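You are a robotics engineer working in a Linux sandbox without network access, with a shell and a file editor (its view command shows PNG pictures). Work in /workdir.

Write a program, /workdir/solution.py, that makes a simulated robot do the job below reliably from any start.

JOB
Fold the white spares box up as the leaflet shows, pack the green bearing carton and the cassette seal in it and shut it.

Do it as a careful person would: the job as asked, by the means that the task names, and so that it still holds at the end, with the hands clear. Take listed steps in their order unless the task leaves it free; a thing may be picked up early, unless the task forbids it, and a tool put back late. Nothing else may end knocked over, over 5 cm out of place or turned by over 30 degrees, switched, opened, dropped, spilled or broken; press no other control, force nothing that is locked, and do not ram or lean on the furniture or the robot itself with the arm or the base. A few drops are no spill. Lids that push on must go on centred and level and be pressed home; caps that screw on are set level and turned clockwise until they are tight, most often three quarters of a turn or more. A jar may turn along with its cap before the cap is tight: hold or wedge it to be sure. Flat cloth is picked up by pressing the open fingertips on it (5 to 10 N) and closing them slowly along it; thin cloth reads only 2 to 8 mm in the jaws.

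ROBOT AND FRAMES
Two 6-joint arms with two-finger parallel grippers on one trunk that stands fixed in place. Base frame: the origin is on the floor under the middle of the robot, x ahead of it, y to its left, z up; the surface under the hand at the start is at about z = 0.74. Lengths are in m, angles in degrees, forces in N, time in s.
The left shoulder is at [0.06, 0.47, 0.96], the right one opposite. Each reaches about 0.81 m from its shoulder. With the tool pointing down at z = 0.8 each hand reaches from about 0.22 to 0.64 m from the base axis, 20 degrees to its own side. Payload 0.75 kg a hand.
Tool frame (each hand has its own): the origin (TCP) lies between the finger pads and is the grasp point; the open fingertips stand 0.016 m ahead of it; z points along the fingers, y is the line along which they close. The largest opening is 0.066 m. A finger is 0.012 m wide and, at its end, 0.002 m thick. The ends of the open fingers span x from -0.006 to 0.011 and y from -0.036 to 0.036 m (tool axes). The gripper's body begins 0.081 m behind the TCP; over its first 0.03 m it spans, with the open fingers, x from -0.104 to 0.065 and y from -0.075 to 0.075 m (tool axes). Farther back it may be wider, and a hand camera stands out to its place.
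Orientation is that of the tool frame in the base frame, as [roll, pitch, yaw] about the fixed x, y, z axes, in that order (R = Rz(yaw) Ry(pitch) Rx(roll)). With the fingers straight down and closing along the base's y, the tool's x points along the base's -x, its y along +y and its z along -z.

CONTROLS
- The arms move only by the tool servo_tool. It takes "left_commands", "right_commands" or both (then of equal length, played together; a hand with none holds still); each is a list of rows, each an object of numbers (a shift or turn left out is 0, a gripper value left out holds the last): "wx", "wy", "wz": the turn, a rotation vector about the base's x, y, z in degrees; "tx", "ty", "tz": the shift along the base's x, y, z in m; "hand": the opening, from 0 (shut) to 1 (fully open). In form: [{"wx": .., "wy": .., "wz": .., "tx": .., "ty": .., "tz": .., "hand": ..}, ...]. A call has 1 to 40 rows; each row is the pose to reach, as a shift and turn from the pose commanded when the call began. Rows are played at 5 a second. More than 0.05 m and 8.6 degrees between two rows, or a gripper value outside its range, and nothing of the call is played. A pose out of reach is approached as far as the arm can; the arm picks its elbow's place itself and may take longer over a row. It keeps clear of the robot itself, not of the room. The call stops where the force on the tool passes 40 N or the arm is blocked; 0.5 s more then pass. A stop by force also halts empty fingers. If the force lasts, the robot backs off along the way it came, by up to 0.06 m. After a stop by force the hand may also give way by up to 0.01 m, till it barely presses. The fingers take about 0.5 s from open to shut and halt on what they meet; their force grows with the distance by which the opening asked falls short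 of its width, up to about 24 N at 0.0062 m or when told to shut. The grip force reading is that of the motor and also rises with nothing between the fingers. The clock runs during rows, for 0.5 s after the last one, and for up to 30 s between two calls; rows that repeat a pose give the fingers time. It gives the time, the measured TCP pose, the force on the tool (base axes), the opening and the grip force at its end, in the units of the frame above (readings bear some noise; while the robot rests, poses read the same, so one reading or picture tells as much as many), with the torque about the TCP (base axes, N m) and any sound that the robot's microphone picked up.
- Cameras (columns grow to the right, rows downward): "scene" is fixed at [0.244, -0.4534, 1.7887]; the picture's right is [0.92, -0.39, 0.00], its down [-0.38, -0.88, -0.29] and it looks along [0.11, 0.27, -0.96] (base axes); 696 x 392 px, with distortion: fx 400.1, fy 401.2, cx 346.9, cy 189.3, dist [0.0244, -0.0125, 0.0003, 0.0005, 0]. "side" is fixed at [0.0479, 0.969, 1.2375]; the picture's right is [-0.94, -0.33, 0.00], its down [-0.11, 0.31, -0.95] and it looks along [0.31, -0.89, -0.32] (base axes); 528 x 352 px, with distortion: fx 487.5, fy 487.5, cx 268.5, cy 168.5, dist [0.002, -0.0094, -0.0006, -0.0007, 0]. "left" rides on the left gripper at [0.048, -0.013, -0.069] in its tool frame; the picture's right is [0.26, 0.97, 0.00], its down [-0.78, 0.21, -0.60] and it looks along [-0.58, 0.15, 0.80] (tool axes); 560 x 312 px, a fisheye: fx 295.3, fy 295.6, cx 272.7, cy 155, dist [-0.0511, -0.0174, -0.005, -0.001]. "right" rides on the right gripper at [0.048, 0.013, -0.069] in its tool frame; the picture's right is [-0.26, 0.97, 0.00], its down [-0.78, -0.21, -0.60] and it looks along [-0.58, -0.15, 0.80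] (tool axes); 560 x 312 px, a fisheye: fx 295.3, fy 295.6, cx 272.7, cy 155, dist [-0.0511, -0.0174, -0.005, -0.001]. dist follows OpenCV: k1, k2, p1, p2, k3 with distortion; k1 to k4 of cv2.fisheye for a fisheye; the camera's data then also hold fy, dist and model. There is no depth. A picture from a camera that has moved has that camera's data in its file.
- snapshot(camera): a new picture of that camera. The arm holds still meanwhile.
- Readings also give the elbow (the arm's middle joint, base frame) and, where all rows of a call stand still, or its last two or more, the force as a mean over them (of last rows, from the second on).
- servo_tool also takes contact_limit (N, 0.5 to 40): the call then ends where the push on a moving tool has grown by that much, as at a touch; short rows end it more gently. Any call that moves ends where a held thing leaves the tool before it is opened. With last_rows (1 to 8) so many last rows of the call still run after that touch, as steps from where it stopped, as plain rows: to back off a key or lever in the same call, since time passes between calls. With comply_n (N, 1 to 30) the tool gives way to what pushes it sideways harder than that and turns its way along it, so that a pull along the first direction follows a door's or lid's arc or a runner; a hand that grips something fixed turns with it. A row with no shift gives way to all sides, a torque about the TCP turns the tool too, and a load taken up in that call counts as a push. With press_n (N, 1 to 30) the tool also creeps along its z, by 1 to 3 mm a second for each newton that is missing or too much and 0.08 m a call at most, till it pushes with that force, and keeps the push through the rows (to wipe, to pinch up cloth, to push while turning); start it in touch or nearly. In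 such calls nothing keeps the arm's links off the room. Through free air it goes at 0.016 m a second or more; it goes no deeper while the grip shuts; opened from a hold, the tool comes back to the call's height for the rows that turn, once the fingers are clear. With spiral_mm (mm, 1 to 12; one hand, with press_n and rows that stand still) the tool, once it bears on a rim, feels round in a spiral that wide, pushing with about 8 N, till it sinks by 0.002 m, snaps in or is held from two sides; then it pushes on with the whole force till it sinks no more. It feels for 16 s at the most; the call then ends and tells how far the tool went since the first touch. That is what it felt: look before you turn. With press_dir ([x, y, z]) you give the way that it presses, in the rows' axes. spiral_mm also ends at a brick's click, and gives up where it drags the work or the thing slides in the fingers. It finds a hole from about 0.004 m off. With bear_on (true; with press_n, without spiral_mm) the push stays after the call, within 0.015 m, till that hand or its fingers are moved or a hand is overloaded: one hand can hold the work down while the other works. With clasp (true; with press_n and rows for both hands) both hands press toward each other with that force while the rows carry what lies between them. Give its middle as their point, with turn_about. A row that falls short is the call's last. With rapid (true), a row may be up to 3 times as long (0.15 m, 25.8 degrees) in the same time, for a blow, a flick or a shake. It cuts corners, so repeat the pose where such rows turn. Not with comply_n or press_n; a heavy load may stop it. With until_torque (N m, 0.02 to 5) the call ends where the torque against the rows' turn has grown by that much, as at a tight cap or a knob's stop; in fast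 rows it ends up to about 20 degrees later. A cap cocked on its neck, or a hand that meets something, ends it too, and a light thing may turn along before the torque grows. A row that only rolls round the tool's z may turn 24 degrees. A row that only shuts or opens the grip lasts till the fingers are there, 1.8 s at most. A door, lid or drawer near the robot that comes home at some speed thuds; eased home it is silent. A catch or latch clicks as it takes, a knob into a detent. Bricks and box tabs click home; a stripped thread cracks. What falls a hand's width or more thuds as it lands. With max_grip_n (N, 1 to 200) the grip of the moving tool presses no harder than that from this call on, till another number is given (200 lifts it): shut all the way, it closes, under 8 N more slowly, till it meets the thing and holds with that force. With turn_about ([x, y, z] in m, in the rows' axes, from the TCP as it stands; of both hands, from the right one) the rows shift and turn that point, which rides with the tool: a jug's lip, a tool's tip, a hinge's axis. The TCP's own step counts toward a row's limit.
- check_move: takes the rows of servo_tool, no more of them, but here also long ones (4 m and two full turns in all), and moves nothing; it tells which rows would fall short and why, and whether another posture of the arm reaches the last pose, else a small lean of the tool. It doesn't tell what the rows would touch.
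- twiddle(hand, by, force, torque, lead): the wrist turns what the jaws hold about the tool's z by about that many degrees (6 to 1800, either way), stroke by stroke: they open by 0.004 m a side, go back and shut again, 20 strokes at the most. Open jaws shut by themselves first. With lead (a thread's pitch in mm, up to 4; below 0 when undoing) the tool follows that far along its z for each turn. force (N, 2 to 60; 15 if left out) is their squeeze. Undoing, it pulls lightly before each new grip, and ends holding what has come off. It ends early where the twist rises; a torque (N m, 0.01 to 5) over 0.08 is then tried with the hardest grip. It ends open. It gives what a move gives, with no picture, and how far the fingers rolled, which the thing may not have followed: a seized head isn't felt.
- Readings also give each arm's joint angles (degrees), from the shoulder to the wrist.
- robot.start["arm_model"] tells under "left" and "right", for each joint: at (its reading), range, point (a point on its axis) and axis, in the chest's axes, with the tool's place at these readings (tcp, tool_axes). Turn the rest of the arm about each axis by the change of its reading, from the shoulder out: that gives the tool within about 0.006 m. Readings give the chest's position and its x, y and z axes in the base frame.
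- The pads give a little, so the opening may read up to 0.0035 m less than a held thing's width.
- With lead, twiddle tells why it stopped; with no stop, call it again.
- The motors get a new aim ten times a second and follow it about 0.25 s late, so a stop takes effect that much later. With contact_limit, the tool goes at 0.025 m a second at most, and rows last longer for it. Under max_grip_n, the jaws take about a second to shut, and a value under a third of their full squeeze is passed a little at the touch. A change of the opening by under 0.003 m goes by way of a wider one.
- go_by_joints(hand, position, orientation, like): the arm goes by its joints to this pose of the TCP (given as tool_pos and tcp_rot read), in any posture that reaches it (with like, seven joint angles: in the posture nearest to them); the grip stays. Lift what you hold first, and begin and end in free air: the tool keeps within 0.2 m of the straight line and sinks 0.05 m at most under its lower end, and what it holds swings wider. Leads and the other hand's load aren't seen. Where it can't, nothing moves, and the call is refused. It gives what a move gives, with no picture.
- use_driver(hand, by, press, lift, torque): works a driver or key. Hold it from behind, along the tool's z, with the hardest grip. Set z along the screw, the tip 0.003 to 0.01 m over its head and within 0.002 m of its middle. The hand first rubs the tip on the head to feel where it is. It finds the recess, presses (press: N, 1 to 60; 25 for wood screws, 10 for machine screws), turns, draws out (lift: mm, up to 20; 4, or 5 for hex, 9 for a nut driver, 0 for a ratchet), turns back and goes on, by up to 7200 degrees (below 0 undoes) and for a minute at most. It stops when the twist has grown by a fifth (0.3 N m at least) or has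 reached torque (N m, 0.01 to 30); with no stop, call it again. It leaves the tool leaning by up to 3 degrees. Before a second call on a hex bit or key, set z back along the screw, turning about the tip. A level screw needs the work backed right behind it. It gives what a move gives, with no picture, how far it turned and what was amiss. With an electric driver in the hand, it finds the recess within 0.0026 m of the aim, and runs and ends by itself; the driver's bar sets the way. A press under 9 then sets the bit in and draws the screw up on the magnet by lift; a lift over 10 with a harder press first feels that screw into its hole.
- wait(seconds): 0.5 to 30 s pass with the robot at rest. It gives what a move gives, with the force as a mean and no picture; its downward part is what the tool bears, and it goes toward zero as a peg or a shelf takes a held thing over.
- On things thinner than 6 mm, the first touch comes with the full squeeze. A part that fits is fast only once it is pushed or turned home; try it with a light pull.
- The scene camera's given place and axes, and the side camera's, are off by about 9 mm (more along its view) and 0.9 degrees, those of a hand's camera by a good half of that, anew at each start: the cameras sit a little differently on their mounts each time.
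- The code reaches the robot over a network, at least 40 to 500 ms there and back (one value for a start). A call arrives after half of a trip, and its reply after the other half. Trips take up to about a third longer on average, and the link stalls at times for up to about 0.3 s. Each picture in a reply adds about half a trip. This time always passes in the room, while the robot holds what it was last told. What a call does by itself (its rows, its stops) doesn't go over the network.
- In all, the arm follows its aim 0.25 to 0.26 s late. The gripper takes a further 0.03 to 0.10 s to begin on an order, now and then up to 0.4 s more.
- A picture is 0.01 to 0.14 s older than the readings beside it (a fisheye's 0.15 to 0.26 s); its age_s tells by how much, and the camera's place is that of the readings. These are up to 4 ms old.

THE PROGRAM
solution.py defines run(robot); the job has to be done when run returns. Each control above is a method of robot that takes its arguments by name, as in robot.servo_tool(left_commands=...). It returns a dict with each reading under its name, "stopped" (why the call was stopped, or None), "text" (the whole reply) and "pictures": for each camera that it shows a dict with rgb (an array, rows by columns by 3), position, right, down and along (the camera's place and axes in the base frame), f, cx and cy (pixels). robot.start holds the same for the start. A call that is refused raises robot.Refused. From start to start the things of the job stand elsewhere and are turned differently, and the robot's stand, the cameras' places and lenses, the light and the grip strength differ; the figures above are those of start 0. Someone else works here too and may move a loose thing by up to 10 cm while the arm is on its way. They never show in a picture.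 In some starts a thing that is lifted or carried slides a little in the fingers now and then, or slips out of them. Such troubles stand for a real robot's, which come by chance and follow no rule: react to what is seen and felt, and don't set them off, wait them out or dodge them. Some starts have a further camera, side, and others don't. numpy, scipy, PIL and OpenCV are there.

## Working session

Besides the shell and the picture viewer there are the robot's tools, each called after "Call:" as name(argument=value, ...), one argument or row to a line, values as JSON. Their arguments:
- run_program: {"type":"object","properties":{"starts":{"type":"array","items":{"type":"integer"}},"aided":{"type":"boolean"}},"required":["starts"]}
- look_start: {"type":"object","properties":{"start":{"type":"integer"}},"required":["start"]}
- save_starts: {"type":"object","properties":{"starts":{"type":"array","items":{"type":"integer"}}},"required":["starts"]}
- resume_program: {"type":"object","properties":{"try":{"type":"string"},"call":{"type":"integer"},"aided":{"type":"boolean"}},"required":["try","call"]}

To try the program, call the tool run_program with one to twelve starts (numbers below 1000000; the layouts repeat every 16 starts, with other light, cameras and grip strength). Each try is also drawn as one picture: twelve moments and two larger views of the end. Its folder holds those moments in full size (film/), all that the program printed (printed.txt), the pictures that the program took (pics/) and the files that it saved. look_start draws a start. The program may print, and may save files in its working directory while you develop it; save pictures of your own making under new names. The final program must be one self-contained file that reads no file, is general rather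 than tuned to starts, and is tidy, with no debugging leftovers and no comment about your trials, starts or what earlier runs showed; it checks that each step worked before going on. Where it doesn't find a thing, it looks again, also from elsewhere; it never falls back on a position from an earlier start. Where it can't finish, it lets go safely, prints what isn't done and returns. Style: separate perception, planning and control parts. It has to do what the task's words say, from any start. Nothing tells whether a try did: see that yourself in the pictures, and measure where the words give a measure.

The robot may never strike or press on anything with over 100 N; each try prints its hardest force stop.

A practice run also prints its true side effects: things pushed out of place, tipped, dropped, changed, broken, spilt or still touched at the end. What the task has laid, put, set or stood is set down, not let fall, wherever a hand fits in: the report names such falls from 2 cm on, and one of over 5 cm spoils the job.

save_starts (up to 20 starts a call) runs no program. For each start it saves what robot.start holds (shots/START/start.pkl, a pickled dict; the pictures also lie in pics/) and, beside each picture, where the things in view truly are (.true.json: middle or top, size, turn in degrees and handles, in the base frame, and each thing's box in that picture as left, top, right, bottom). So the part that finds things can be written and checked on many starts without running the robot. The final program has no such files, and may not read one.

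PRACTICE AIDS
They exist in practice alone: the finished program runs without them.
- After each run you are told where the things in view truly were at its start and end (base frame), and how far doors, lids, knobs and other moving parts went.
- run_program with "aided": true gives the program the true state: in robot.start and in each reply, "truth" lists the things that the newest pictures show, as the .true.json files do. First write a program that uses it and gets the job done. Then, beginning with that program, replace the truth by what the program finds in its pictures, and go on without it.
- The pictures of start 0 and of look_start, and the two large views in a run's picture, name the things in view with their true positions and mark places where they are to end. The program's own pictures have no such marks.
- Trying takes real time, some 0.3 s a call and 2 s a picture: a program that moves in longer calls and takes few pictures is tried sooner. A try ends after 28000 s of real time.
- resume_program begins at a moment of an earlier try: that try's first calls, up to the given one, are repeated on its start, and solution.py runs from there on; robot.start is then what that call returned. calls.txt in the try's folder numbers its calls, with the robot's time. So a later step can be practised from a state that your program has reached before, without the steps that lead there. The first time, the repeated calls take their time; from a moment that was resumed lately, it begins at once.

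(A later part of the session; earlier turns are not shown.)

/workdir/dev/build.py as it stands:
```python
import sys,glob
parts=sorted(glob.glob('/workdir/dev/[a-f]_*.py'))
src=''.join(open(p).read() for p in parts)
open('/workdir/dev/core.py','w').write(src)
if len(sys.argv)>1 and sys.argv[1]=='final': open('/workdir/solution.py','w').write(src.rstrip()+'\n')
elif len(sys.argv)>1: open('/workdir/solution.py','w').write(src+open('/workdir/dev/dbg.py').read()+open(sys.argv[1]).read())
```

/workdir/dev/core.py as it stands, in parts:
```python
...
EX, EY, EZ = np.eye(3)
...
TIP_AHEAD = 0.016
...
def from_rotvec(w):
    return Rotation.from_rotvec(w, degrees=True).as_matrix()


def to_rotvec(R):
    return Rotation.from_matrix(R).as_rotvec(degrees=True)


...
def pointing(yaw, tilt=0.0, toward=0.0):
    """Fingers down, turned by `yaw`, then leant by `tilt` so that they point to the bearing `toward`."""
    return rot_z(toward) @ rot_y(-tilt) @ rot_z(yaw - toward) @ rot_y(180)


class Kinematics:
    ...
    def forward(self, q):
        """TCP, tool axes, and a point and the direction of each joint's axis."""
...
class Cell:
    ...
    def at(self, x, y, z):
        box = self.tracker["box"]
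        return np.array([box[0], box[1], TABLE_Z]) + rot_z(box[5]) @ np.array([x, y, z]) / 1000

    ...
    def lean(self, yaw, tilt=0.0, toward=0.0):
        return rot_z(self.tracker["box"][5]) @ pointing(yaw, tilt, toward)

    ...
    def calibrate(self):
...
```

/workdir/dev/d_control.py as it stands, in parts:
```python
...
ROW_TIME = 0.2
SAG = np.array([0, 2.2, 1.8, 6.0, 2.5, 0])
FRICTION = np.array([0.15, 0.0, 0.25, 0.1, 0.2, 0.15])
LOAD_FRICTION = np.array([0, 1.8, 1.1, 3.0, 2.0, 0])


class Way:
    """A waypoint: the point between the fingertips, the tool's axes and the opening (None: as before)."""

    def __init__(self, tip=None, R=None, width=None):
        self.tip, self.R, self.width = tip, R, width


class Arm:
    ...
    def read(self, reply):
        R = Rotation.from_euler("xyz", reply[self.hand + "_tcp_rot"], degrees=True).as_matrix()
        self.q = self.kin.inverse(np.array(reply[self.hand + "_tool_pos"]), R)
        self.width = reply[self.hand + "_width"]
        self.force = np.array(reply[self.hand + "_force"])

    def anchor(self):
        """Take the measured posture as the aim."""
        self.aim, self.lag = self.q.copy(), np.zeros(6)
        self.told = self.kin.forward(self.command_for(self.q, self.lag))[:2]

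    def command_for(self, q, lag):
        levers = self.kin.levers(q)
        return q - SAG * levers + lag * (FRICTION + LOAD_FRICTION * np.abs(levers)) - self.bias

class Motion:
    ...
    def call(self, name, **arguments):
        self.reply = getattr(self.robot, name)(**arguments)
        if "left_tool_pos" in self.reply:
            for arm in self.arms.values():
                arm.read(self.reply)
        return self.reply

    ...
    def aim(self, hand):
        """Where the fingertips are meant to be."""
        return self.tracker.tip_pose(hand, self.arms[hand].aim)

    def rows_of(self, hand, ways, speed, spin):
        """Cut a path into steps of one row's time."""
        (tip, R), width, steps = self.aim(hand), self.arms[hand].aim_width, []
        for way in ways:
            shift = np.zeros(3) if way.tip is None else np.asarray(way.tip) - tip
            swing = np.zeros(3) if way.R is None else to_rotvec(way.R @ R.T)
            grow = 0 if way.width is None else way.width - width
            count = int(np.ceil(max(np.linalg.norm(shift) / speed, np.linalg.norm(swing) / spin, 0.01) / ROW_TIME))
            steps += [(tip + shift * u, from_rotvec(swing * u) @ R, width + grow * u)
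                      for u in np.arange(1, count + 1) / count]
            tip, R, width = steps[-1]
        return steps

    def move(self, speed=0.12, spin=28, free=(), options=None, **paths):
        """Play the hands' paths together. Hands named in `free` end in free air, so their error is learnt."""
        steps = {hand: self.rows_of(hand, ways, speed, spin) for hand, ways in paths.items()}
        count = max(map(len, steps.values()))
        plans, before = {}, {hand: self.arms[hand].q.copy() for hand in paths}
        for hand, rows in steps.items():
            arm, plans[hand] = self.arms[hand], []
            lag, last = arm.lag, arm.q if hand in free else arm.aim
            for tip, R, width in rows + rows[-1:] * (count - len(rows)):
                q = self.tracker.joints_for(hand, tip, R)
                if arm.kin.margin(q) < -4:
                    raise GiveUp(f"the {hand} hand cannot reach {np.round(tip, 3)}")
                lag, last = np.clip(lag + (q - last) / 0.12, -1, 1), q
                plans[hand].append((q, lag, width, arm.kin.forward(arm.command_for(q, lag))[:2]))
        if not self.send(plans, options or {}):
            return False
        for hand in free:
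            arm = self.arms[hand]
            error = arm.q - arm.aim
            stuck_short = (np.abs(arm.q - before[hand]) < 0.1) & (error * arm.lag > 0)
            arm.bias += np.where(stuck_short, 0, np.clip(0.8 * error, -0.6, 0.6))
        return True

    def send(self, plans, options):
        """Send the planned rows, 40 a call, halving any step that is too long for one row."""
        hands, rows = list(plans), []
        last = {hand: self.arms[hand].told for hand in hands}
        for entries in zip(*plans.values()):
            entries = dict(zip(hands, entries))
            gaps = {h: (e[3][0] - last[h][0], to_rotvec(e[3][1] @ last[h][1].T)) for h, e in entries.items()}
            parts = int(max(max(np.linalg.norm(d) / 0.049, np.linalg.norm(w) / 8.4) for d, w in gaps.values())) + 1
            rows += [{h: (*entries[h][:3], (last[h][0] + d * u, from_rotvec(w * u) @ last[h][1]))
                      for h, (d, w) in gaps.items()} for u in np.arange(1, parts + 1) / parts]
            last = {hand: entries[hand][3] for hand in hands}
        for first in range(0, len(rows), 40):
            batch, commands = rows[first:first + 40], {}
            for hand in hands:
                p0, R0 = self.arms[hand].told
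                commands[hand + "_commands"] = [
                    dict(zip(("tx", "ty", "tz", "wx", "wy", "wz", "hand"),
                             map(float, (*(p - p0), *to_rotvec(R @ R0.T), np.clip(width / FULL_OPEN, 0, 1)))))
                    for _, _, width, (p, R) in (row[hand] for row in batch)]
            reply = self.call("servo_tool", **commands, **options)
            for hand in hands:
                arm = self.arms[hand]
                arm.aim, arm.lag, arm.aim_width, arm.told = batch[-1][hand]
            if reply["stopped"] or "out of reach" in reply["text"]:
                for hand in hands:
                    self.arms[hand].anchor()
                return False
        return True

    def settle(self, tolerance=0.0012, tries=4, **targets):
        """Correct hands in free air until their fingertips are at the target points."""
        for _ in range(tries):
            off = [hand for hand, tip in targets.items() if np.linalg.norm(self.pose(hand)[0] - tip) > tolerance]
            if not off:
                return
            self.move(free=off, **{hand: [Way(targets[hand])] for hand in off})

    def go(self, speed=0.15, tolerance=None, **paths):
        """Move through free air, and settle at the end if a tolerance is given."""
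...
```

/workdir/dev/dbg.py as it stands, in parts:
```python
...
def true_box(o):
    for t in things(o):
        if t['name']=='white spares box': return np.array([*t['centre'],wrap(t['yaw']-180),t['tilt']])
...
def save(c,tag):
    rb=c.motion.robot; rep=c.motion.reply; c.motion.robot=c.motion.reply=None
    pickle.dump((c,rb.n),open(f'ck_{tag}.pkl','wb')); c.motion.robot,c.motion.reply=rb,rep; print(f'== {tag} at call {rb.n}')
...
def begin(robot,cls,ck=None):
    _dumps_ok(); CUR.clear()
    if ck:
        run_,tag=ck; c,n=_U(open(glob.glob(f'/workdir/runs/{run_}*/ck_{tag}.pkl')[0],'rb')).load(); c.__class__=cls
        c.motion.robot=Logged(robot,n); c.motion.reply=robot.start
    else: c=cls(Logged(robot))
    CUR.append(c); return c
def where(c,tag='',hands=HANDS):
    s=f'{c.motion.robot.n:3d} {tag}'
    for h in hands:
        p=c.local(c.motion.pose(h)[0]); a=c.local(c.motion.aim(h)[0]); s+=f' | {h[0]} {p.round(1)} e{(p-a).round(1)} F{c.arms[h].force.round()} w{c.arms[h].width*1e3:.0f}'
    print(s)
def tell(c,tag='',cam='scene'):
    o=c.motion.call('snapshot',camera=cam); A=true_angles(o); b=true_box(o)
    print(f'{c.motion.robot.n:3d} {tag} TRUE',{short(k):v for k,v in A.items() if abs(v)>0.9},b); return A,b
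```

View /workdir/tmp/a.png

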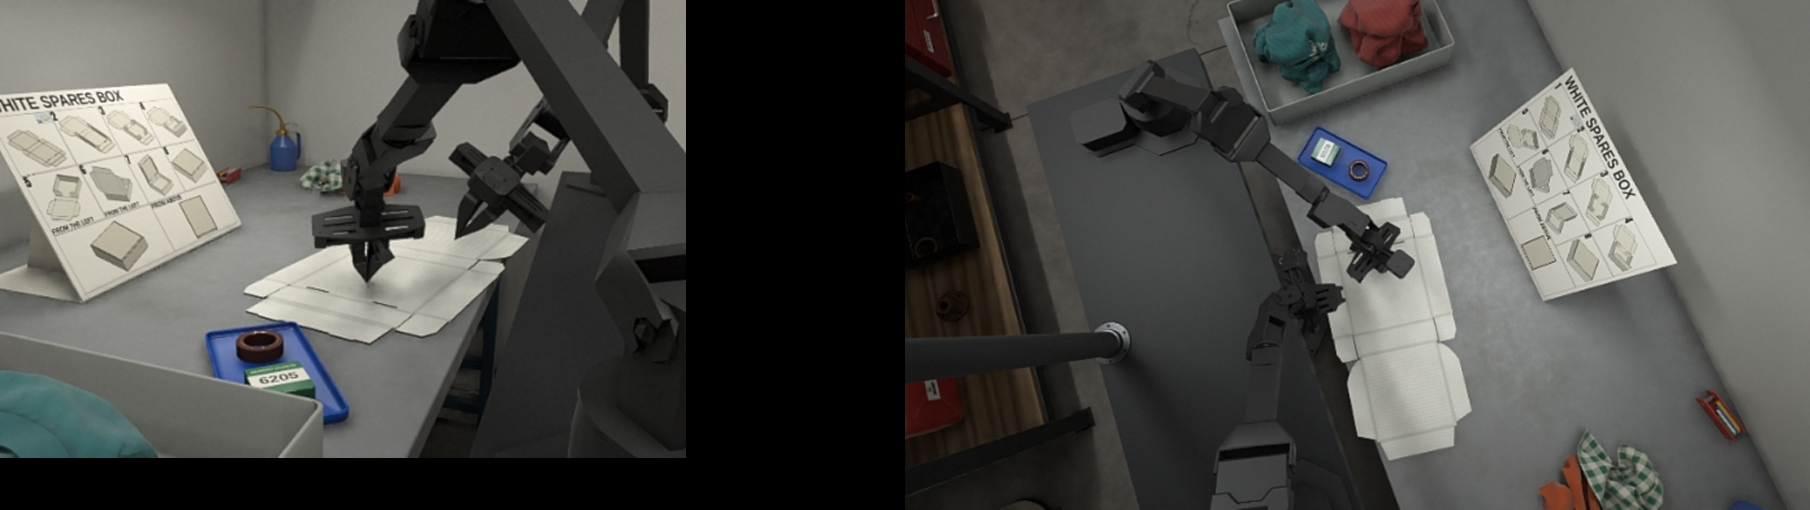

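```bash
cd /workdir; python - <<'EOF'
s=open('dev/d_control.py').read()
s=s.replace('''LOAD_FRICTION = np.array([0, 1.8, 1.1, 3.0, 2.0, 0])
''','''LOAD_FRICTION = np.array([0, 1.8, 1.1, 3.0, 2.0, 0])
STIFFNESS = np.array([43, 265, 227, 10, 37, 10])
''')
s=s.replace('''the tool's axes and the opening (None: as before)."""

    def __init__(self, tip=None, R=None, width=None):
        self.tip, self.R, self.width = tip, R, width''','''the tool's axes, the opening and the force that
    the tips are to exert (None: as before)."""

    def __init__(self, tip=None, R=None, width=None, push=None):
        self.tip, self.R, self.width, self.push = tip, R, width, push''')
s=s.replace('''        self.aim, self.lag = self.q.copy(), np.zeros(6)
        self.told = self.kin.forward(self.command_for(self.q, self.lag))[:2]

    def command_for(self, q, lag):
        levers = self.kin.levers(q)
        return q - SAG''','''        self.aim, self.lag, self.push = self.q.copy(), np.zeros(6), np.zeros(3)
        self.told = self.kin.forward(self.command_for(self.q, self.lag, self.push))[:2]

    def command_for(self, q, lag, push):
        levers = self.kin.levers(q)
        tcp, R, points, axes = self.kin.forward(q)
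        bend = np.degrees(np.cross(axes, tcp + R[:, 2] * TIP_AHEAD - points) @ push / STIFFNESS)
        return q + bend - SAG''')
s=s.replace('''        (tip, R), width, steps = self.aim(hand), self.arms[hand].aim_width, []''','''        (tip, R), width, push, steps = self.aim(hand), self.arms[hand].aim_width, self.arms[hand].push, []''')
s=s.replace('''            count = int(np.ceil(max(np.linalg.norm(shift) / speed, np.linalg.norm(swing) / spin, 0.01) / ROW_TIME))
            steps += [(tip + shift * u, from_rotvec(swing * u) @ R, width + grow * u)
                      for u in np.arange(1, count + 1) / count]
            tip, R, width = steps[-1]''','''            load = np.zeros(3) if way.push is None else np.asarray(way.push) - push
            seconds = max(np.linalg.norm(shift) / speed, np.linalg.norm(swing) / spin, np.linalg.norm(load) / 15, 0.01)
            count = int(np.ceil(seconds / ROW_TIME))
            steps += [(tip + shift * u, from_rotvec(swing * u) @ R, width + grow * u, push + load * u)
                      for u in np.arange(1, count + 1) / count]
            tip, R, width, push = steps[-1]''')
s=s.replace("for tip, R, width in rows +","for tip, R, width, push in rows +")
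s=s.replace("plans[hand].append((q, lag, width, arm.kin.forward(arm.command_for(q, lag))[:2]))","plans[hand].append((q, lag, width, push, arm.kin.forward(arm.command_for(q, lag, push))[:2]))")
s=s.replace("(e[3][0] - last[h][0], to_rotvec(e[3][1]","(e[4][0] - last[h][0], to_rotvec(e[4][1]").replace("*entries[h][:3]","*entries[h][:4]").replace("entries[hand][3] for","entries[hand][4] for")
s=s.replace("for _, _, width, (p, R) in","for _, _, width, _, (p, R) in").replace("arm.aim_width, arm.told = batch","arm.aim_width, arm.push, arm.told = batch")
open('dev/d_control.py','w').write(s)
EOF
cat > tmp/x.py <<'EOF'
def run(robot):
    c=begin(robot,Cell); c.calibrate(); save(c,'cal'); m=c.motion; tr=c.tracker
    print(tr['box'],true_box(robot.start))
    p0,R0=c.arms['right'].told
    for yaw,tilt in((0,0),(90,0),(90,35),(0,35)):
        R=pointing(yaw,tilt,0); w=to_rotvec(R@R0.T); res=[]
        for x in np.arange(.21,.35,.015):
            rows=[dict(zip(('tx','ty','tz','wx','wy','wz'),map(float,[*(np.array([a,-.12,z])-R[:,2]*.016-p0),*w]))) for a,z in((.36,.9),(.36,.74),(x,.74))]
            t=m.robot.check_move(right_commands=rows)['text']
            if 'body' not in t: break
        print(yaw,tilt,round(x,3),t[-150:].replace('\n',' '))
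    Rl=c.lean(-50,35,-55); Rr=c.lean(90,25,0)
    m.go(left=[Way(c.at(10,40,120),Rl,0.0),Way(c.at(10,40,20))],right=[Way(c.at(-165,-20,120),Rr,0.0),Way(c.at(-160,-20,20))]); where(c,'go')
    m.settle(left=c.at(10,40,20),right=c.at(-160,-20,20)); where(c,'settled')
    m.move(speed=.04,left=[Way(c.at(10,40,5))]); where(c,'touch',['left'])
    for f in(5,10,15):
        m.move(speed=.04,left=[Way(push=-f*EZ)]); where(c,f'f{f}',['left'])
    for z in(8,4,2,0,-2):
        m.move(speed=.04,right=[Way(c.at(-160,-20,z))]); where(c,f'z{z}',['right'])
    save(c,'down')
    for x,z in((-148,-1),(-142,0),(-137,1),(-135,6),(-132,12),(-120,20),(-96,38),(-80,35),(-65,22),(-58,10),(-65,40),(-100,80)):
        m.move(speed=.04,right=[Way(c.at(x,-20,z))]); where(c,f'{x},{z}',['right']); tell(c)
    m.call('wait',seconds=10); tell(c); tell(c,cam='side')
EOF
python dev/build.py tmp/x.py
```

```text
(no output)
```

Call:
run_program(
  starts=[12],
  aided=true,
)

```text
start 12: the program ran to its end; ended at 77 s after 79 calls; force stops 0; side effects: spares box is still touched; picture: runs/008_start12/film.png
truly, at the start (base frame, m): white spares box middle [0.446, -0.098, 0.741], turned -178.0 degrees; green bearing carton middle [0.545, 0.205, 0.754], turned 103.0 degrees; white spares box inside top [0.446, -0.1, 0.743], turned -178.0 degrees; cassette seal middle [0.45, 0.188, 0.752], turned -80.0 degrees; white spares box right side middle [0.325, -0.102, 0.741], turned to 0.0 degrees (shut 90.0, open 0.0); white spares box right back ear middle [0.329, -0.228, 0.741], turned to 0.0 degrees (shut 90.0, open 0.0); white spares box back wall middle [0.45, -0.225, 0.741], turned to -0.0 degrees (shut 90.0, open 0.0); white spares box inner wall middle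 [0.441, 0.085, 0.741], turned to 0.0 degrees (shut 90.0, open 0.0); blue order tray middle [0.497, 0.196, 0.746], turned 100.0 degrees; white spares box wall top middle [0.442, 0.057, 0.741], turned to -0.0 degrees (shut 90.0, open 0.0); white spares box front wall middle [0.442, 0.028, 0.741], turned to -0.0 degrees (shut 90.0, open 0.0); white spares box right front ear middle [0.321, 0.025, 0.741], turned to -0.0 degrees (shut 90.0, open 0.0); white spares box left side middle [0.568, -0.094, 0.741], turned to 0.0 degrees (shut 90.0, open 0.0); white spares box left back ear middle [0.572, -0.221, 0.741], turned to 0.0 degrees (shut 90.0, open 0.0); white spares box right lid wing middle [0.343, -0.353, 0.741], turned to 0.0 degrees (shut 90.0, open 0.0); white spares box lid middle [0.454, -0.346, 0.741], turned to 0.0 degrees (shut 90.0, open 0.0)
truly, at the end (base frame, m): white spares box middle [0.447, -0.099, 0.741], turned -178.0 degrees; green bearing carton middle [0.545, 0.205, 0.754], turned 103.0 degrees; white spares box inside top [0.447, -0.101, 0.743], turned -178.0 degrees; cassette seal middle [0.45, 0.188, 0.752], turned -80.0 degrees; white spares box front wall middle [0.443, 0.028, 0.742], turned to 0.1 degrees (shut 90.0, open 0.0); white spares box right side middle [0.325, -0.103, 0.741], turned to 0.0 degrees (shut 90.0, open 0.0); white spares box wall top middle [0.442, 0.056, 0.742], turned to -0.0 degrees (shut 90.0, open 0.0); white spares box left side middle [0.568, -0.095, 0.741], turned to 0.0 degrees (shut 90.0, open 0.0); white spares box inner wall middle [0.441, 0.084, 0.742], turned to -0.0 degrees (shut 90.0, open 0.0); white spares box left front ear middle [0.564, 0.032, 0.742], turned to 0.1 degrees (shut 90.0, open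 0.0); white spares box right front ear middle [0.321, 0.025, 0.742], turned to 0.1 degrees (shut 90.0, open 0.0); white spares box right back ear middle [0.329, -0.229, 0.742], turned to 0.0 degrees (shut 90.0, open 0.0); white spares box back wall middle [0.451, -0.226, 0.741], turned to 0.0 degrees (shut 90.0, open 0.0); white spares box left back ear middle [0.572, -0.221, 0.742], turned to 0.0 degrees (shut 90.0, open 0.0); blue order tray middle [0.497, 0.196, 0.746], turned 100.0 degrees; white spares box right lid wing middle [0.343, -0.354, 0.742], turned to 0.1 degrees (shut 90.0, open 0.0)
truly, parts that move: white spares box right side turns from 90 (shut) to 0 (open) degrees: 0 at the start, 0 to 0 on the way, 0 at the end; white spares box right back ear turns from 90 (shut) to 0 (open) degrees: 0 at the start, 0 to 0 on the way, 0 at the end; white spares box back wall turns from 90 (shut) to 0 (open) degrees: -0 at the start, -0 to -0 on the way, 0 at the end; white spares box inner wall turns from 90 (shut) to 0 (open) degrees: 0 at the start, 0 to 0 on the way, -0 at the end; white spares box wall top turns from 90 (shut) to 0 (open) degrees: -0 at the start, -0 to -0 on the way, -0 at the end; white spares box front wall turns from 90 (shut) to 0 (open) degrees: -0 at the start, -0 to 0.1 on the way, 0.1 at the end; white spares box right front ear turns from 90 (shut) to 0 (open) degrees: -0 at the start, -0 to 0.1 on the way, 0.1 at the end; white spares box left side turns from 90 (shut) to 0 (open) degrees: 0 at the start, 0 to 0 on the way, 0 at the end
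es)"]
 49 z4 | r [-155.2  -20.7   22.5] e[0. 0. 0.] F[ 4. -2. -5.] w0
   ! 50 None ["right hand out of reach, approached as far as the arm can: row 1 (row 1: the arm would meet the robot's body; short by 0.014 m and 1.0 degrees)"]
 50 z2 | r [-155.4  -20.5   23. ] e[0. 0. 0.] F[ 4. -2. -6.] w0
   ! 51 None ["right hand out of reach, approached as far as the arm can: row 1 (row 1: the arm would meet the robot's body; short by 0.015 m and 1.0 degrees)"]
 51 z0 | r [-155.5  -20.2   23.2] e[0. 0. 0.] F[ 4. -2. -5.] w0
   ! 52 None ["right hand out of reach, approached as far as the arm can: row 1 (row 1: the arm would meet the robot's body; short by 0.013 m and 1.0 degrees)"]
 52 z-2 | r [-155.4  -19.8   23.2] e[0. 0. 0.] F[ 4. -2. -5.] w0
== down at call 52
   ! 53 None ["right hand out of reach, approached as far as the arm can: row 1 (row 1: the arm would meet the robot's body; short by 0.007 m and 0.0 degrees)"]
 53 -148,-1 | r [-155.5  -19.3   23.4] e[0. 0. 0.] F[ 3. -2. -2.] w0
 54  TRUE {} [ 0.447 -0.099  0.741  2.     0.   ]
 55 -142,0 | r [-148.7  -11.3    2.7] e[-6.7  8.7  2.7] F[-3. -6.  4.] w0
 56  TRUE {} [ 0.447 -0.099  0.741  2.     0.   ]
 57 -137,1 | r [-145.    -9.6    3.4] e[-8.  10.4  2.4] F[-4. -7.  4.] w0
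 58  TRUE {} [ 0.447 -0.099  0.741  2.     0.   ]
 59 -135,6 | r [-141.2  -10.     7.8] e[-6.2 10.   1.8] F[ 0. -2. -6.] w0
 60  TRUE {} [ 0.447 -0.099  0.741  2.     0.   ]
 61 -132,12 | r [-137.8   -9.5   14.8] e[-5.8 10.5  2.8] F[-0.  1. -6.] w0
 62  TRUE {} [ 0.447 -0.099  0.741  2.     0.   ]
 63 -120,20 | r [-127.1  -10.4   22.4] e[-7.1  9.6  2.4] F[-0. -2. -6.] w0
 64  TRUE {} [ 0.447 -0.099  0.741  2.     0.   ]
 65 -96,38 | r [-103.2  -10.2   40.3] e[-7.2  9.8  2.3] F[-1. -1. -5.] w0
 66  TRUE {} [ 0.447 -0.099  0.741  2.     0.   ]
 67 -80,35 | r [-86.7  -9.   37.7] e[-6.7 11.   2.7] F[-4. -6.  3.] w0
 68  TRUE {} [ 0.447 -0.099  0.741  2.     0.   ]
 69 -65,22 | r [-70.6  -7.9  26. ] e[-5.6 12.1  4. ] F[-4. -6.  2.] w0
 70  TRUE {} [ 0.447 -0.099  0.741  2.     0.   ]
 71 -58,10 | r [-63.9  -8.5  12.4] e[-5.9 11.5  2.4] F[-4. -5.  3.] w0
 72  TRUE {} [ 0.447 -0.099  0.741  2.     0.   ]
 73 -65,40 | r [-72.1  -8.6  42.8] e[-7.1 11.4  2.8] F[ 5.  8. -5.] w0
 74  TRUE {} [ 0.447 -0.099  0.741  2.     0.   ]
 75 -100,80 | r [-107.7  -10.2   82.9] e[-7.7  9.8  2.9] F[ 5.  7. -4.] w0
 76  TRUE {} [ 0.447 -0.099  0.741  2.     0.   ]
 78  TRUE {} [ 0.447 -0.099  0.741  2.     0.   ]
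 79  TRUE {} [ 0.447 -0.099  0.741  2.     0.   ]
```

```bash
cd /workdir; head -20 runs/008_start12/printed.txt | cut -c1-220
```

```text
== cal at call 16
[ 0.4492 -0.0954  0.7414 -0.0046  0.0065  1.593 ] [ 0.446 -0.098  0.741  2.     0.   ]
   ! 17 None ["right hand would fall short: row 3 (row 3: the arm would meet the robot's body; short by 0.032 m and 0.0 degrees; no clear posture reaches the last pose from here; it does with the tool turned by [-21.0, 2
   ! 18 None ["right hand would fall short: row 3 (row 3: the arm would meet the robot's body; short by 0.016 m and 0.0 degrees; no clear posture reaches the last pose from here; it does with the tool turned by [-11.0, 1
   ! 19 None ['every row is in reach']
0 0 0.24 every row is in reach
   ! 20 None ["right hand would fall short: row 3 (row 3: the arm would meet the robot's body; short by 0.045 m and 0.0 degrees; no clear posture reaches the last pose from here)"]
   ! 21 None ["right hand would fall short: row 3 (row 3: the arm would meet the robot's body; short by 0.03 m and 0.0 degrees; no clear posture reaches the last pose from here; it does with the tool turned by [0.0, 15.0
   ! 22 None ["right hand would fall short: row 3 (row 3: the arm would meet the robot's body; short by 0.015 m and 0.0 degrees; no clear posture reaches the last pose from here; it does with the tool turned by [-11.0, 1
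   ! 23 None ['every row is in reach']
90 0 0.255 every row is in reach
   ! 24 None ["right hand would fall short: row 3 (row 3: the arm would meet the robot's body; short by 0.096 m and 0.0 degrees; no clear posture reaches the last pose from here)"]
   ! 25 None ["right hand would fall short: row 3 (row 3: the arm would meet the robot's body; short by 0.081 m and 0.0 degrees; no clear posture reaches the last pose from here)"]
   ! 26 None ["right hand would fall short: row 3 (row 3: the arm would meet the robot's body; short by 0.066 m and 0.0 degrees; no clear posture reaches the last pose from here)"]
   ! 27 None ["right hand would fall short: row 3 (row 3: the arm would meet the robot's body; short by 0.05 m and 0.0 degrees; no clear posture reaches the last pose from here)"]
   ! 28 None ["right hand would fall short: row 3 (row 3: the arm would meet the robot's body; short by 0.036 m and 0.0 degrees; no clear posture reaches the last pose from here)"]
   ! 29 None ["right hand would fall short: row 3 (row 3: the arm would meet the robot's body; short by 0.02 m and 0.0 degrees; no clear posture reaches the last pose from here; it does with the tool turned by [-17.0, 21
   ! 30 None ["right hand would fall short: row 3 (row 3: the arm would meet the robot's body; short by 0.005 m and 0.0 degrees; no clear posture reaches the last pose from here; it does with the tool turned by [-9.0, 11
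   ! 31 None ['every row is in reach']
90 35 0.315 every row is in reach
```

```bash
cd /workdir; ls; ls dev tmp runs; wc -l dev/*.py; cat dev/a_geom.py dev/b_box.py
```

```text
dev
pics
runs
shots
solution.py
start0
tmp
dev:
__pycache__
a_geom.py
b_box.py
base.py
boxm.py
build.py
c_percept.py
core.py
d_control.py
dbg.py
e_plan.py
tools.py

runs:
002_start0
003_start7
004_start7
005_start1
006_start1
006_start7
007_start1
008_start12

tmp:
a.png
cal.py
fing.py
fr.py
m0.png
m1.png
m2.png
m3.png
pnp.py
rect.py
t1.py
tips.py
x.py
  181 dev/a_geom.py
  112 dev/b_box.py
  119 dev/base.py
   48 dev/boxm.py
    6 dev/build.py
  313 dev/c_percept.py
  825 dev/core.py
  153 dev/d_control.py
   63 dev/dbg.py
   66 dev/e_plan.py
   21 dev/tools.py
 1907 total
"""Fold the white spares box, pack the bearing carton and the cassette seal, and shut the box."""
import cv2
import numpy as np
from scipy.ndimage import gaussian_filter, map_coordinates
from scipy.spatial.transform import Rotation

# ======================================================================================
# Geometry: frames, the arms, the hands and the cameras
# ======================================================================================

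HANDS = ("left", "right")
EX, EY, EZ = np.eye(3)
TABLE_Z = 0.740
TIP_AHEAD = 0.016
FULL_OPEN = 0.066


class GiveUp(Exception):
    """The job cannot be carried on."""


def unit(v):
    v = np.asarray(v, float)
    return v / np.linalg.norm(v, axis=-1, keepdims=True)


def from_rotvec(w):
    return Rotation.from_rotvec(w, degrees=True).as_matrix()


def to_rotvec(R):
    return Rotation.from_matrix(R).as_rotvec(degrees=True)


def turn(axis, degrees):
    return from_rotvec(unit(axis) * degrees)


def rot_y(degrees):
    c, s = np.cos(np.radians(degrees)), np.sin(np.radians(degrees))
    return np.array([[c, 0, s], [0, 1, 0], [-s, 0, c]])


def rot_z(degrees):
    c, s = np.cos(np.radians(degrees)), np.sin(np.radians(degrees))
    return np.array([[c, -s, 0], [s, c, 0], [0, 0, 1]])


def wrap(degrees):
    return (degrees + 180) % 360 - 180


def nearest_rotation(M):
    U, _, V = np.linalg.svd(M)
    return U @ V


def pointing(yaw, tilt=0.0, toward=0.0):
    """Fingers down, turned by `yaw`, then leant by `tilt` so that they point to the bearing `toward`."""
    return rot_z(toward) @ rot_y(-tilt) @ rot_z(yaw - toward) @ rot_y(180)


class Kinematics:
    """An arm with a ball wrist. Angles: bearing, upper arm from upright, elbow bend, roll, pitch, roll."""

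    def __init__(self, model, chest):
        point = np.array(model["point"]) + chest
        self.shoulder = point[1]
        self.upper = np.linalg.norm(point[3] - point[1])
        self.fore = np.linalg.norm(point[5] - point[3])
        self.hand = np.linalg.norm(np.array(model["tcp"]) + chest - point[5])

    def forward(self, q):
        """TCP, tool axes, and a point and the direction of each joint's axis."""
        R1 = rot_z(q[0])
        R3 = R1 @ rot_y(q[1] + q[2])
        R4 = R3 @ rot_z(q[3])
        R = R4 @ rot_y(q[4]) @ rot_z(q[5])
        elbow = self.shoulder + R1 @ rot_y(q[1])[:, 2] * self.upper
        wrist = elbow + R3[:, 2] * self.fore
        points = np.array([self.shoulder, self.shoulder, elbow, wrist, wrist, wrist])
        axes = np.array([EZ, R1[:, 1], R1[:, 1], R3[:, 2], R4[:, 1], R[:, 2]])
        return wrist + R[:, 2] * self.hand, R, points, axes

    def inverse(self, tcp, R):
        d = tcp - R[:, 2] * self.hand - self.shoulder
        cosine = (d @ d - self.upper ** 2 - self.fore ** 2) / (2 * self.upper * self.fore)
        bend = np.arccos(np.clip(cosine, -1, 1))
        upper = np.arctan2(np.hypot(d[0], d[1]), d[2]) - np.arctan2(
            self.fore * np.sin(bend), self.upper + self.fore * np.cos(bend))
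        q = np.degrees([np.arctan2(d[1], d[0]), upper, bend])
        W = (rot_z(q[0]) @ rot_y(q[1] + q[2])).T @ R
        return np.r_[q, np.degrees([np.arctan2(W[1, 2], W[0, 2]), np.arccos(np.clip(W[2, 2], -1, 1)),
                                    np.arctan2(W[2, 1], -W[2, 0])])]

    @staticmethod
    def margin(q):
        """Degrees left to the nearest joint limit or singular posture."""
        return min(77 - q[1], q[2] - 18, 155 - q[2], 150 - abs(q[3]), q[4] - 12, 121 - q[4], 168 - abs(q[5]))

    def levers(self, q):
        """Lever of the hand's weight about each joint."""
        _, R, points, axes = self.forward(q)
        return -np.cross(axes, points[4] + 0.08 * R[:, 2] - points)[:, 2]


def camera_mount(hand):
    """Place and axes of a hand's camera in its tool frame."""
    s = -1 if hand == "left" else 1
    right, along = unit([-0.26 * s, 0.97, 0]), unit([-0.58, -0.15 * s, 0.80])
    return np.array([0.048, 0.013 * s, -0.069]), nearest_rotation(np.c_[right, np.cross(along, right), along])


def finger_hull(side, width):
    """Corners of one finger in the tool frame."""
    sections = [(16, -4.8, 4.8, 0, 2), (-40, -25, 22, 5, 24), (-60, -27, 26, 2, 25), (-81, -27, 26, 2, 25)]
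    return np.array([(x, side * (500 * width + y), z) for z, x0, x1, y0, y1 in sections
                     for x in (x0, x1) for y in (y0, y1)]) / 1000


def hand_balls(hand, width):
    """Balls (x, y, z, radius) in the tool frame that cover the hand."""
    balls = [(0, s * (500 * width + y), z, r) for s in (-1, 1)
             for y, z, r in ((1, 12, 6), (3, 2, 10), (7, -12, 15), (12, -32, 22), (14, -60, 26))]
    balls += [(x, y, -96, 22) for x in (-14, 14) for y in (-58, -29, 0, 29, 58)]
    balls += [(0, 0, z, 36) for z in (-125, -160, -195)]
    balls += [(-97, 0, -112, 33), (-55, 0, -132, 24), (54, -13 if hand == "left" else 13, -78, 17)]
    return np.array(balls, float) / 1000


class Camera:
    """A picture with its lens and its place."""

    def __init__(self, picture):
        self.rgb = np.asarray(picture["rgb"])
        self.place = np.array(picture["position"], float)
        self.axes = nearest_rotation(np.c_[picture["right"], picture["down"], picture["along"]])
        self.focal = np.array([picture["f"], picture.get("fy", picture["f"])], float)
        self.centre = np.array([picture["cx"], picture["cy"]], float)
        self.dist = np.array(picture.get("dist", [0] * 5), float)
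        self.fisheye = picture.get("model") == "fisheye"

    def project(self, points):
        X, k = (np.asarray(points) - self.place) @ self.axes, self.dist
        if self.fisheye:
            r = np.hypot(X[..., 0], X[..., 1]) + 1e-12
            angle = np.arctan2(r, X[..., 2])
            a2 = np.minimum(angle, 1.3) ** 2
            bent = angle * (1 + a2 * (k[0] + a2 * (k[1] + a2 * (k[2] + a2 * k[3]))))
            return X[..., :2] * (bent / r)[..., None] * self.focal + self.centre
        x, y = (X[..., i] / np.maximum(X[..., 2], 1e-3) for i in (0, 1))
        r2 = np.minimum(x * x + y * y, 2)
        gain = 1 + r2 * (k[0] + r2 * (k[1] + r2 * k[4]))
        return np.stack([x * gain + 2 * k[2] * x * y + k[3] * (r2 + 2 * x * x),
                         y * gain + k[2] * (r2 + 2 * y * y) + 2 * k[3] * x * y], -1) * self.focal + self.centre

    def rays(self, pixels):
        """Unit directions, in the base frame, of an (n, 2) array of pixels."""
        K = np.array([[self.focal[0], 0, self.centre[0]], [0, self.focal[1], self.centre[1]], [0, 0, 1]])
        undistort = cv2.fisheye.undistortPoints if self.fisheye else cv2.undistortPoints
        flat = undistort(np.ascontiguousarray(pixels, float).reshape(-1, 1, 2), K, self.dist).reshape(-1, 2)
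        return unit(np.c_[flat, np.ones(len(flat))]) @ self.axes.T

    def on_plane(self, pixels, z):
        d = self.rays(pixels)
        return self.place + d * ((z - self.place[2]) / d[:, 2])[:, None]

    def normals(self, points, tangents, outward):
        """Pixels of edge points, and the unit normals of those edges in the picture."""
        pixels = self.project(points)
        along = self.project(points + 1e-3 * tangents) - pixels
        normal = unit(np.c_[-along[:, 1], along[:, 0]] + 1e-12)
        side = ((self.project(points + 1e-3 * outward) - pixels) * normal).sum(1)
        return pixels, normal * np.where(side < 0, -1, 1)[:, None]

    def gradient(self, points, normal):
        """How far a pixel moves along `normal` for each metre that its point moves."""
        pixels = self.project(points)
        return np.stack([((self.project(points + 1e-4 * e) - pixels) * normal).sum(1) for e in np.eye(3)], 1) / 1e-4


# ======================================================================================
# The box: panels and creases. Box frame: origin in the middle of the floor panel, x to the far
# side wall, y to the double front wall, z up from the middle of the card.
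# ======================================================================================

CARD = 0.0027


class Panel:
    """A convex piece of the blank (mm), hinged to its parent along the first side of its outline."""

    def __init__(self, parent, pivot, axis, outline):
        self.parent = parent
        self.pivot = np.array([*pivot, 0.0]) / 1000
        self.axis = np.array([*axis, 0.0])
        self.outline = np.c_[np.array(outline) / 1000, np.zeros(len(outline))]
        self.sides = np.roll(self.outline, -1, 0) - self.outline
        normals = unit(np.cross(self.sides, EZ))
        self.normals = normals * np.sign(((self.outline - self.outline.mean(0)) * normals).sum(1))[:, None]
        self.limits = (self.normals * self.outline).sum(1)


def make_panels():
    def band(parent, y0, y1, half0, half1, sense):
        return Panel(parent, (0, y0), (sense, 0), [(-half0, y0), (half0, y0), (half1, y1), (-half1, y1)])

    panels = {"floor": band(None, -101.5, 101.5, 96.5, 96.5, 1),
              "front": band("floor", 101.5, 152, 97, 97, 1),
              "rim": band("front", 152, 158, 94, 94, 1),
              "inner": band("rim", 158, 205.5, 94, 91.5, 1),
              "back": band("floor", -101.5, -152, 96.5, 96.5, -1),
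              "lid": band("back", -152, -344, 92, 92, -1),
              "flap": band("lid", -344, -387, 86, 76, -1)}
    for s, side in ((1, "far"), (-1, "near")):
        def mirrored(points):
            return [(s * x, y) for x, y in points]
        panels[side] = Panel("floor", (s * 96.5, 0), (0, -s),
                             mirrored([(96.5, -98), (96.5, 98), (146.5, 98), (146.5, -98)]))
        for e, end in ((1, "front"), (-1, "back")):
            ear = [(99.5, 98), (144.5, 98), (144.5, 135), (135, 157), (99.5, 157)]
            panels[f"{side} {end} ear"] = Panel(side, (0, e * 98), (e, 0), mirrored([(x, e * y) for x, y in ear]))
        wing = [(92, -338), (92, -160), (103, -163), (114, -171), (125, -186), (134, -206), (134, -323)]
        panels[f"{side} wing"] = Panel("lid", (s * 92, 0), (0, -s), mirrored(wing))
    return panels


PANELS = make_panels()
CREASES = [name for name in PANELS if name != "floor"]


def panel_frames(angles, R=np.eye(3), t=np.zeros(3)):
    """For each panel the rotation and shift that take it from the flat blank to its folded place."""
    frames = {"floor": (R, t)}
    for name in CREASES:
        panel = PANELS[name]
        R0, t0 = frames[panel.parent]
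        fold = turn(panel.axis, angles.get(name, 0.0))
        frames[name] = (R0 @ fold, t0 + R0 @ (panel.pivot - fold @ panel.pivot))
    return frames


def first_hit(frames, origin, directions):
    """Distance along each ray to the nearest panel (inf where there is none), and that panel's number."""
    nearest, which = np.full(len(directions), np.inf), np.full(len(directions), -1)
    for number, (name, (R, t)) in enumerate(frames.items()):
        o, d = (origin - t) @ R, directions @ R
        reach = -o[2] / np.where(np.abs(d[:, 2]) < 1e-9, 1e-9, d[:, 2])
        spot = o + d * reach[:, None]
        hit = (reach > 0) & (reach < nearest) & (spot @ PANELS[name].normals.T <= PANELS[name].limits).all(1)
        nearest[hit], which[hit] = reach[hit], number
    return nearest, which


def make_features():
    """Points on the blank's cut edges, creases and slots: panel, kind, place, direction, outward normal."""
    rows = []

    def add(name, kind, start, side, normal):
        length = np.linalg.norm(side)
        for u in np.arange(0.004, length - 0.002, 0.005):
            rows.append((name, kind, start + side * u / length, side / length, normal))

    for name in CREASES:
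        panel = PANELS[name]
        for i, (start, side, normal) in enumerate(zip(panel.outline, panel.sides, panel.normals)):
            carries_child = i == 2 and name in ("front", "rim", "back") or name == "lid" or (
                name in ("far", "near") and i != 2)
            if i == 0 or not carries_child:
                add(name, "crease" if i == 0 else "cut", start, side, normal)
    for s in (-1, 1):
        add("floor", "slot", np.array([s * 0.035, 0.094, 0]), EX * s * 0.036, EY)
    names, kinds, points, tangents, normals = map(np.array, zip(*rows))
    tabs = (names == "inner") & (normals[:, 1] > 0.9) & (np.abs(np.abs(points[:, 0]) - 0.053) < 0.017)
    points[tabs, 1] += 0.0025
    return names, kinds, points, tangents, normals


F_PANEL, F_KIND, F_POINT, F_TANGENT, F_NORMAL = make_features()


def carried_by(crease):
    """Names of the panels that turn with a crease."""
    names = [crease]
    for name in CREASES:
        if PANELS[name].parent in names:
            names.append(name)
    return names


F_MOVED_BY = {name: np.isin(F_PANEL, carried_by(name)) for name in CREASES}
```

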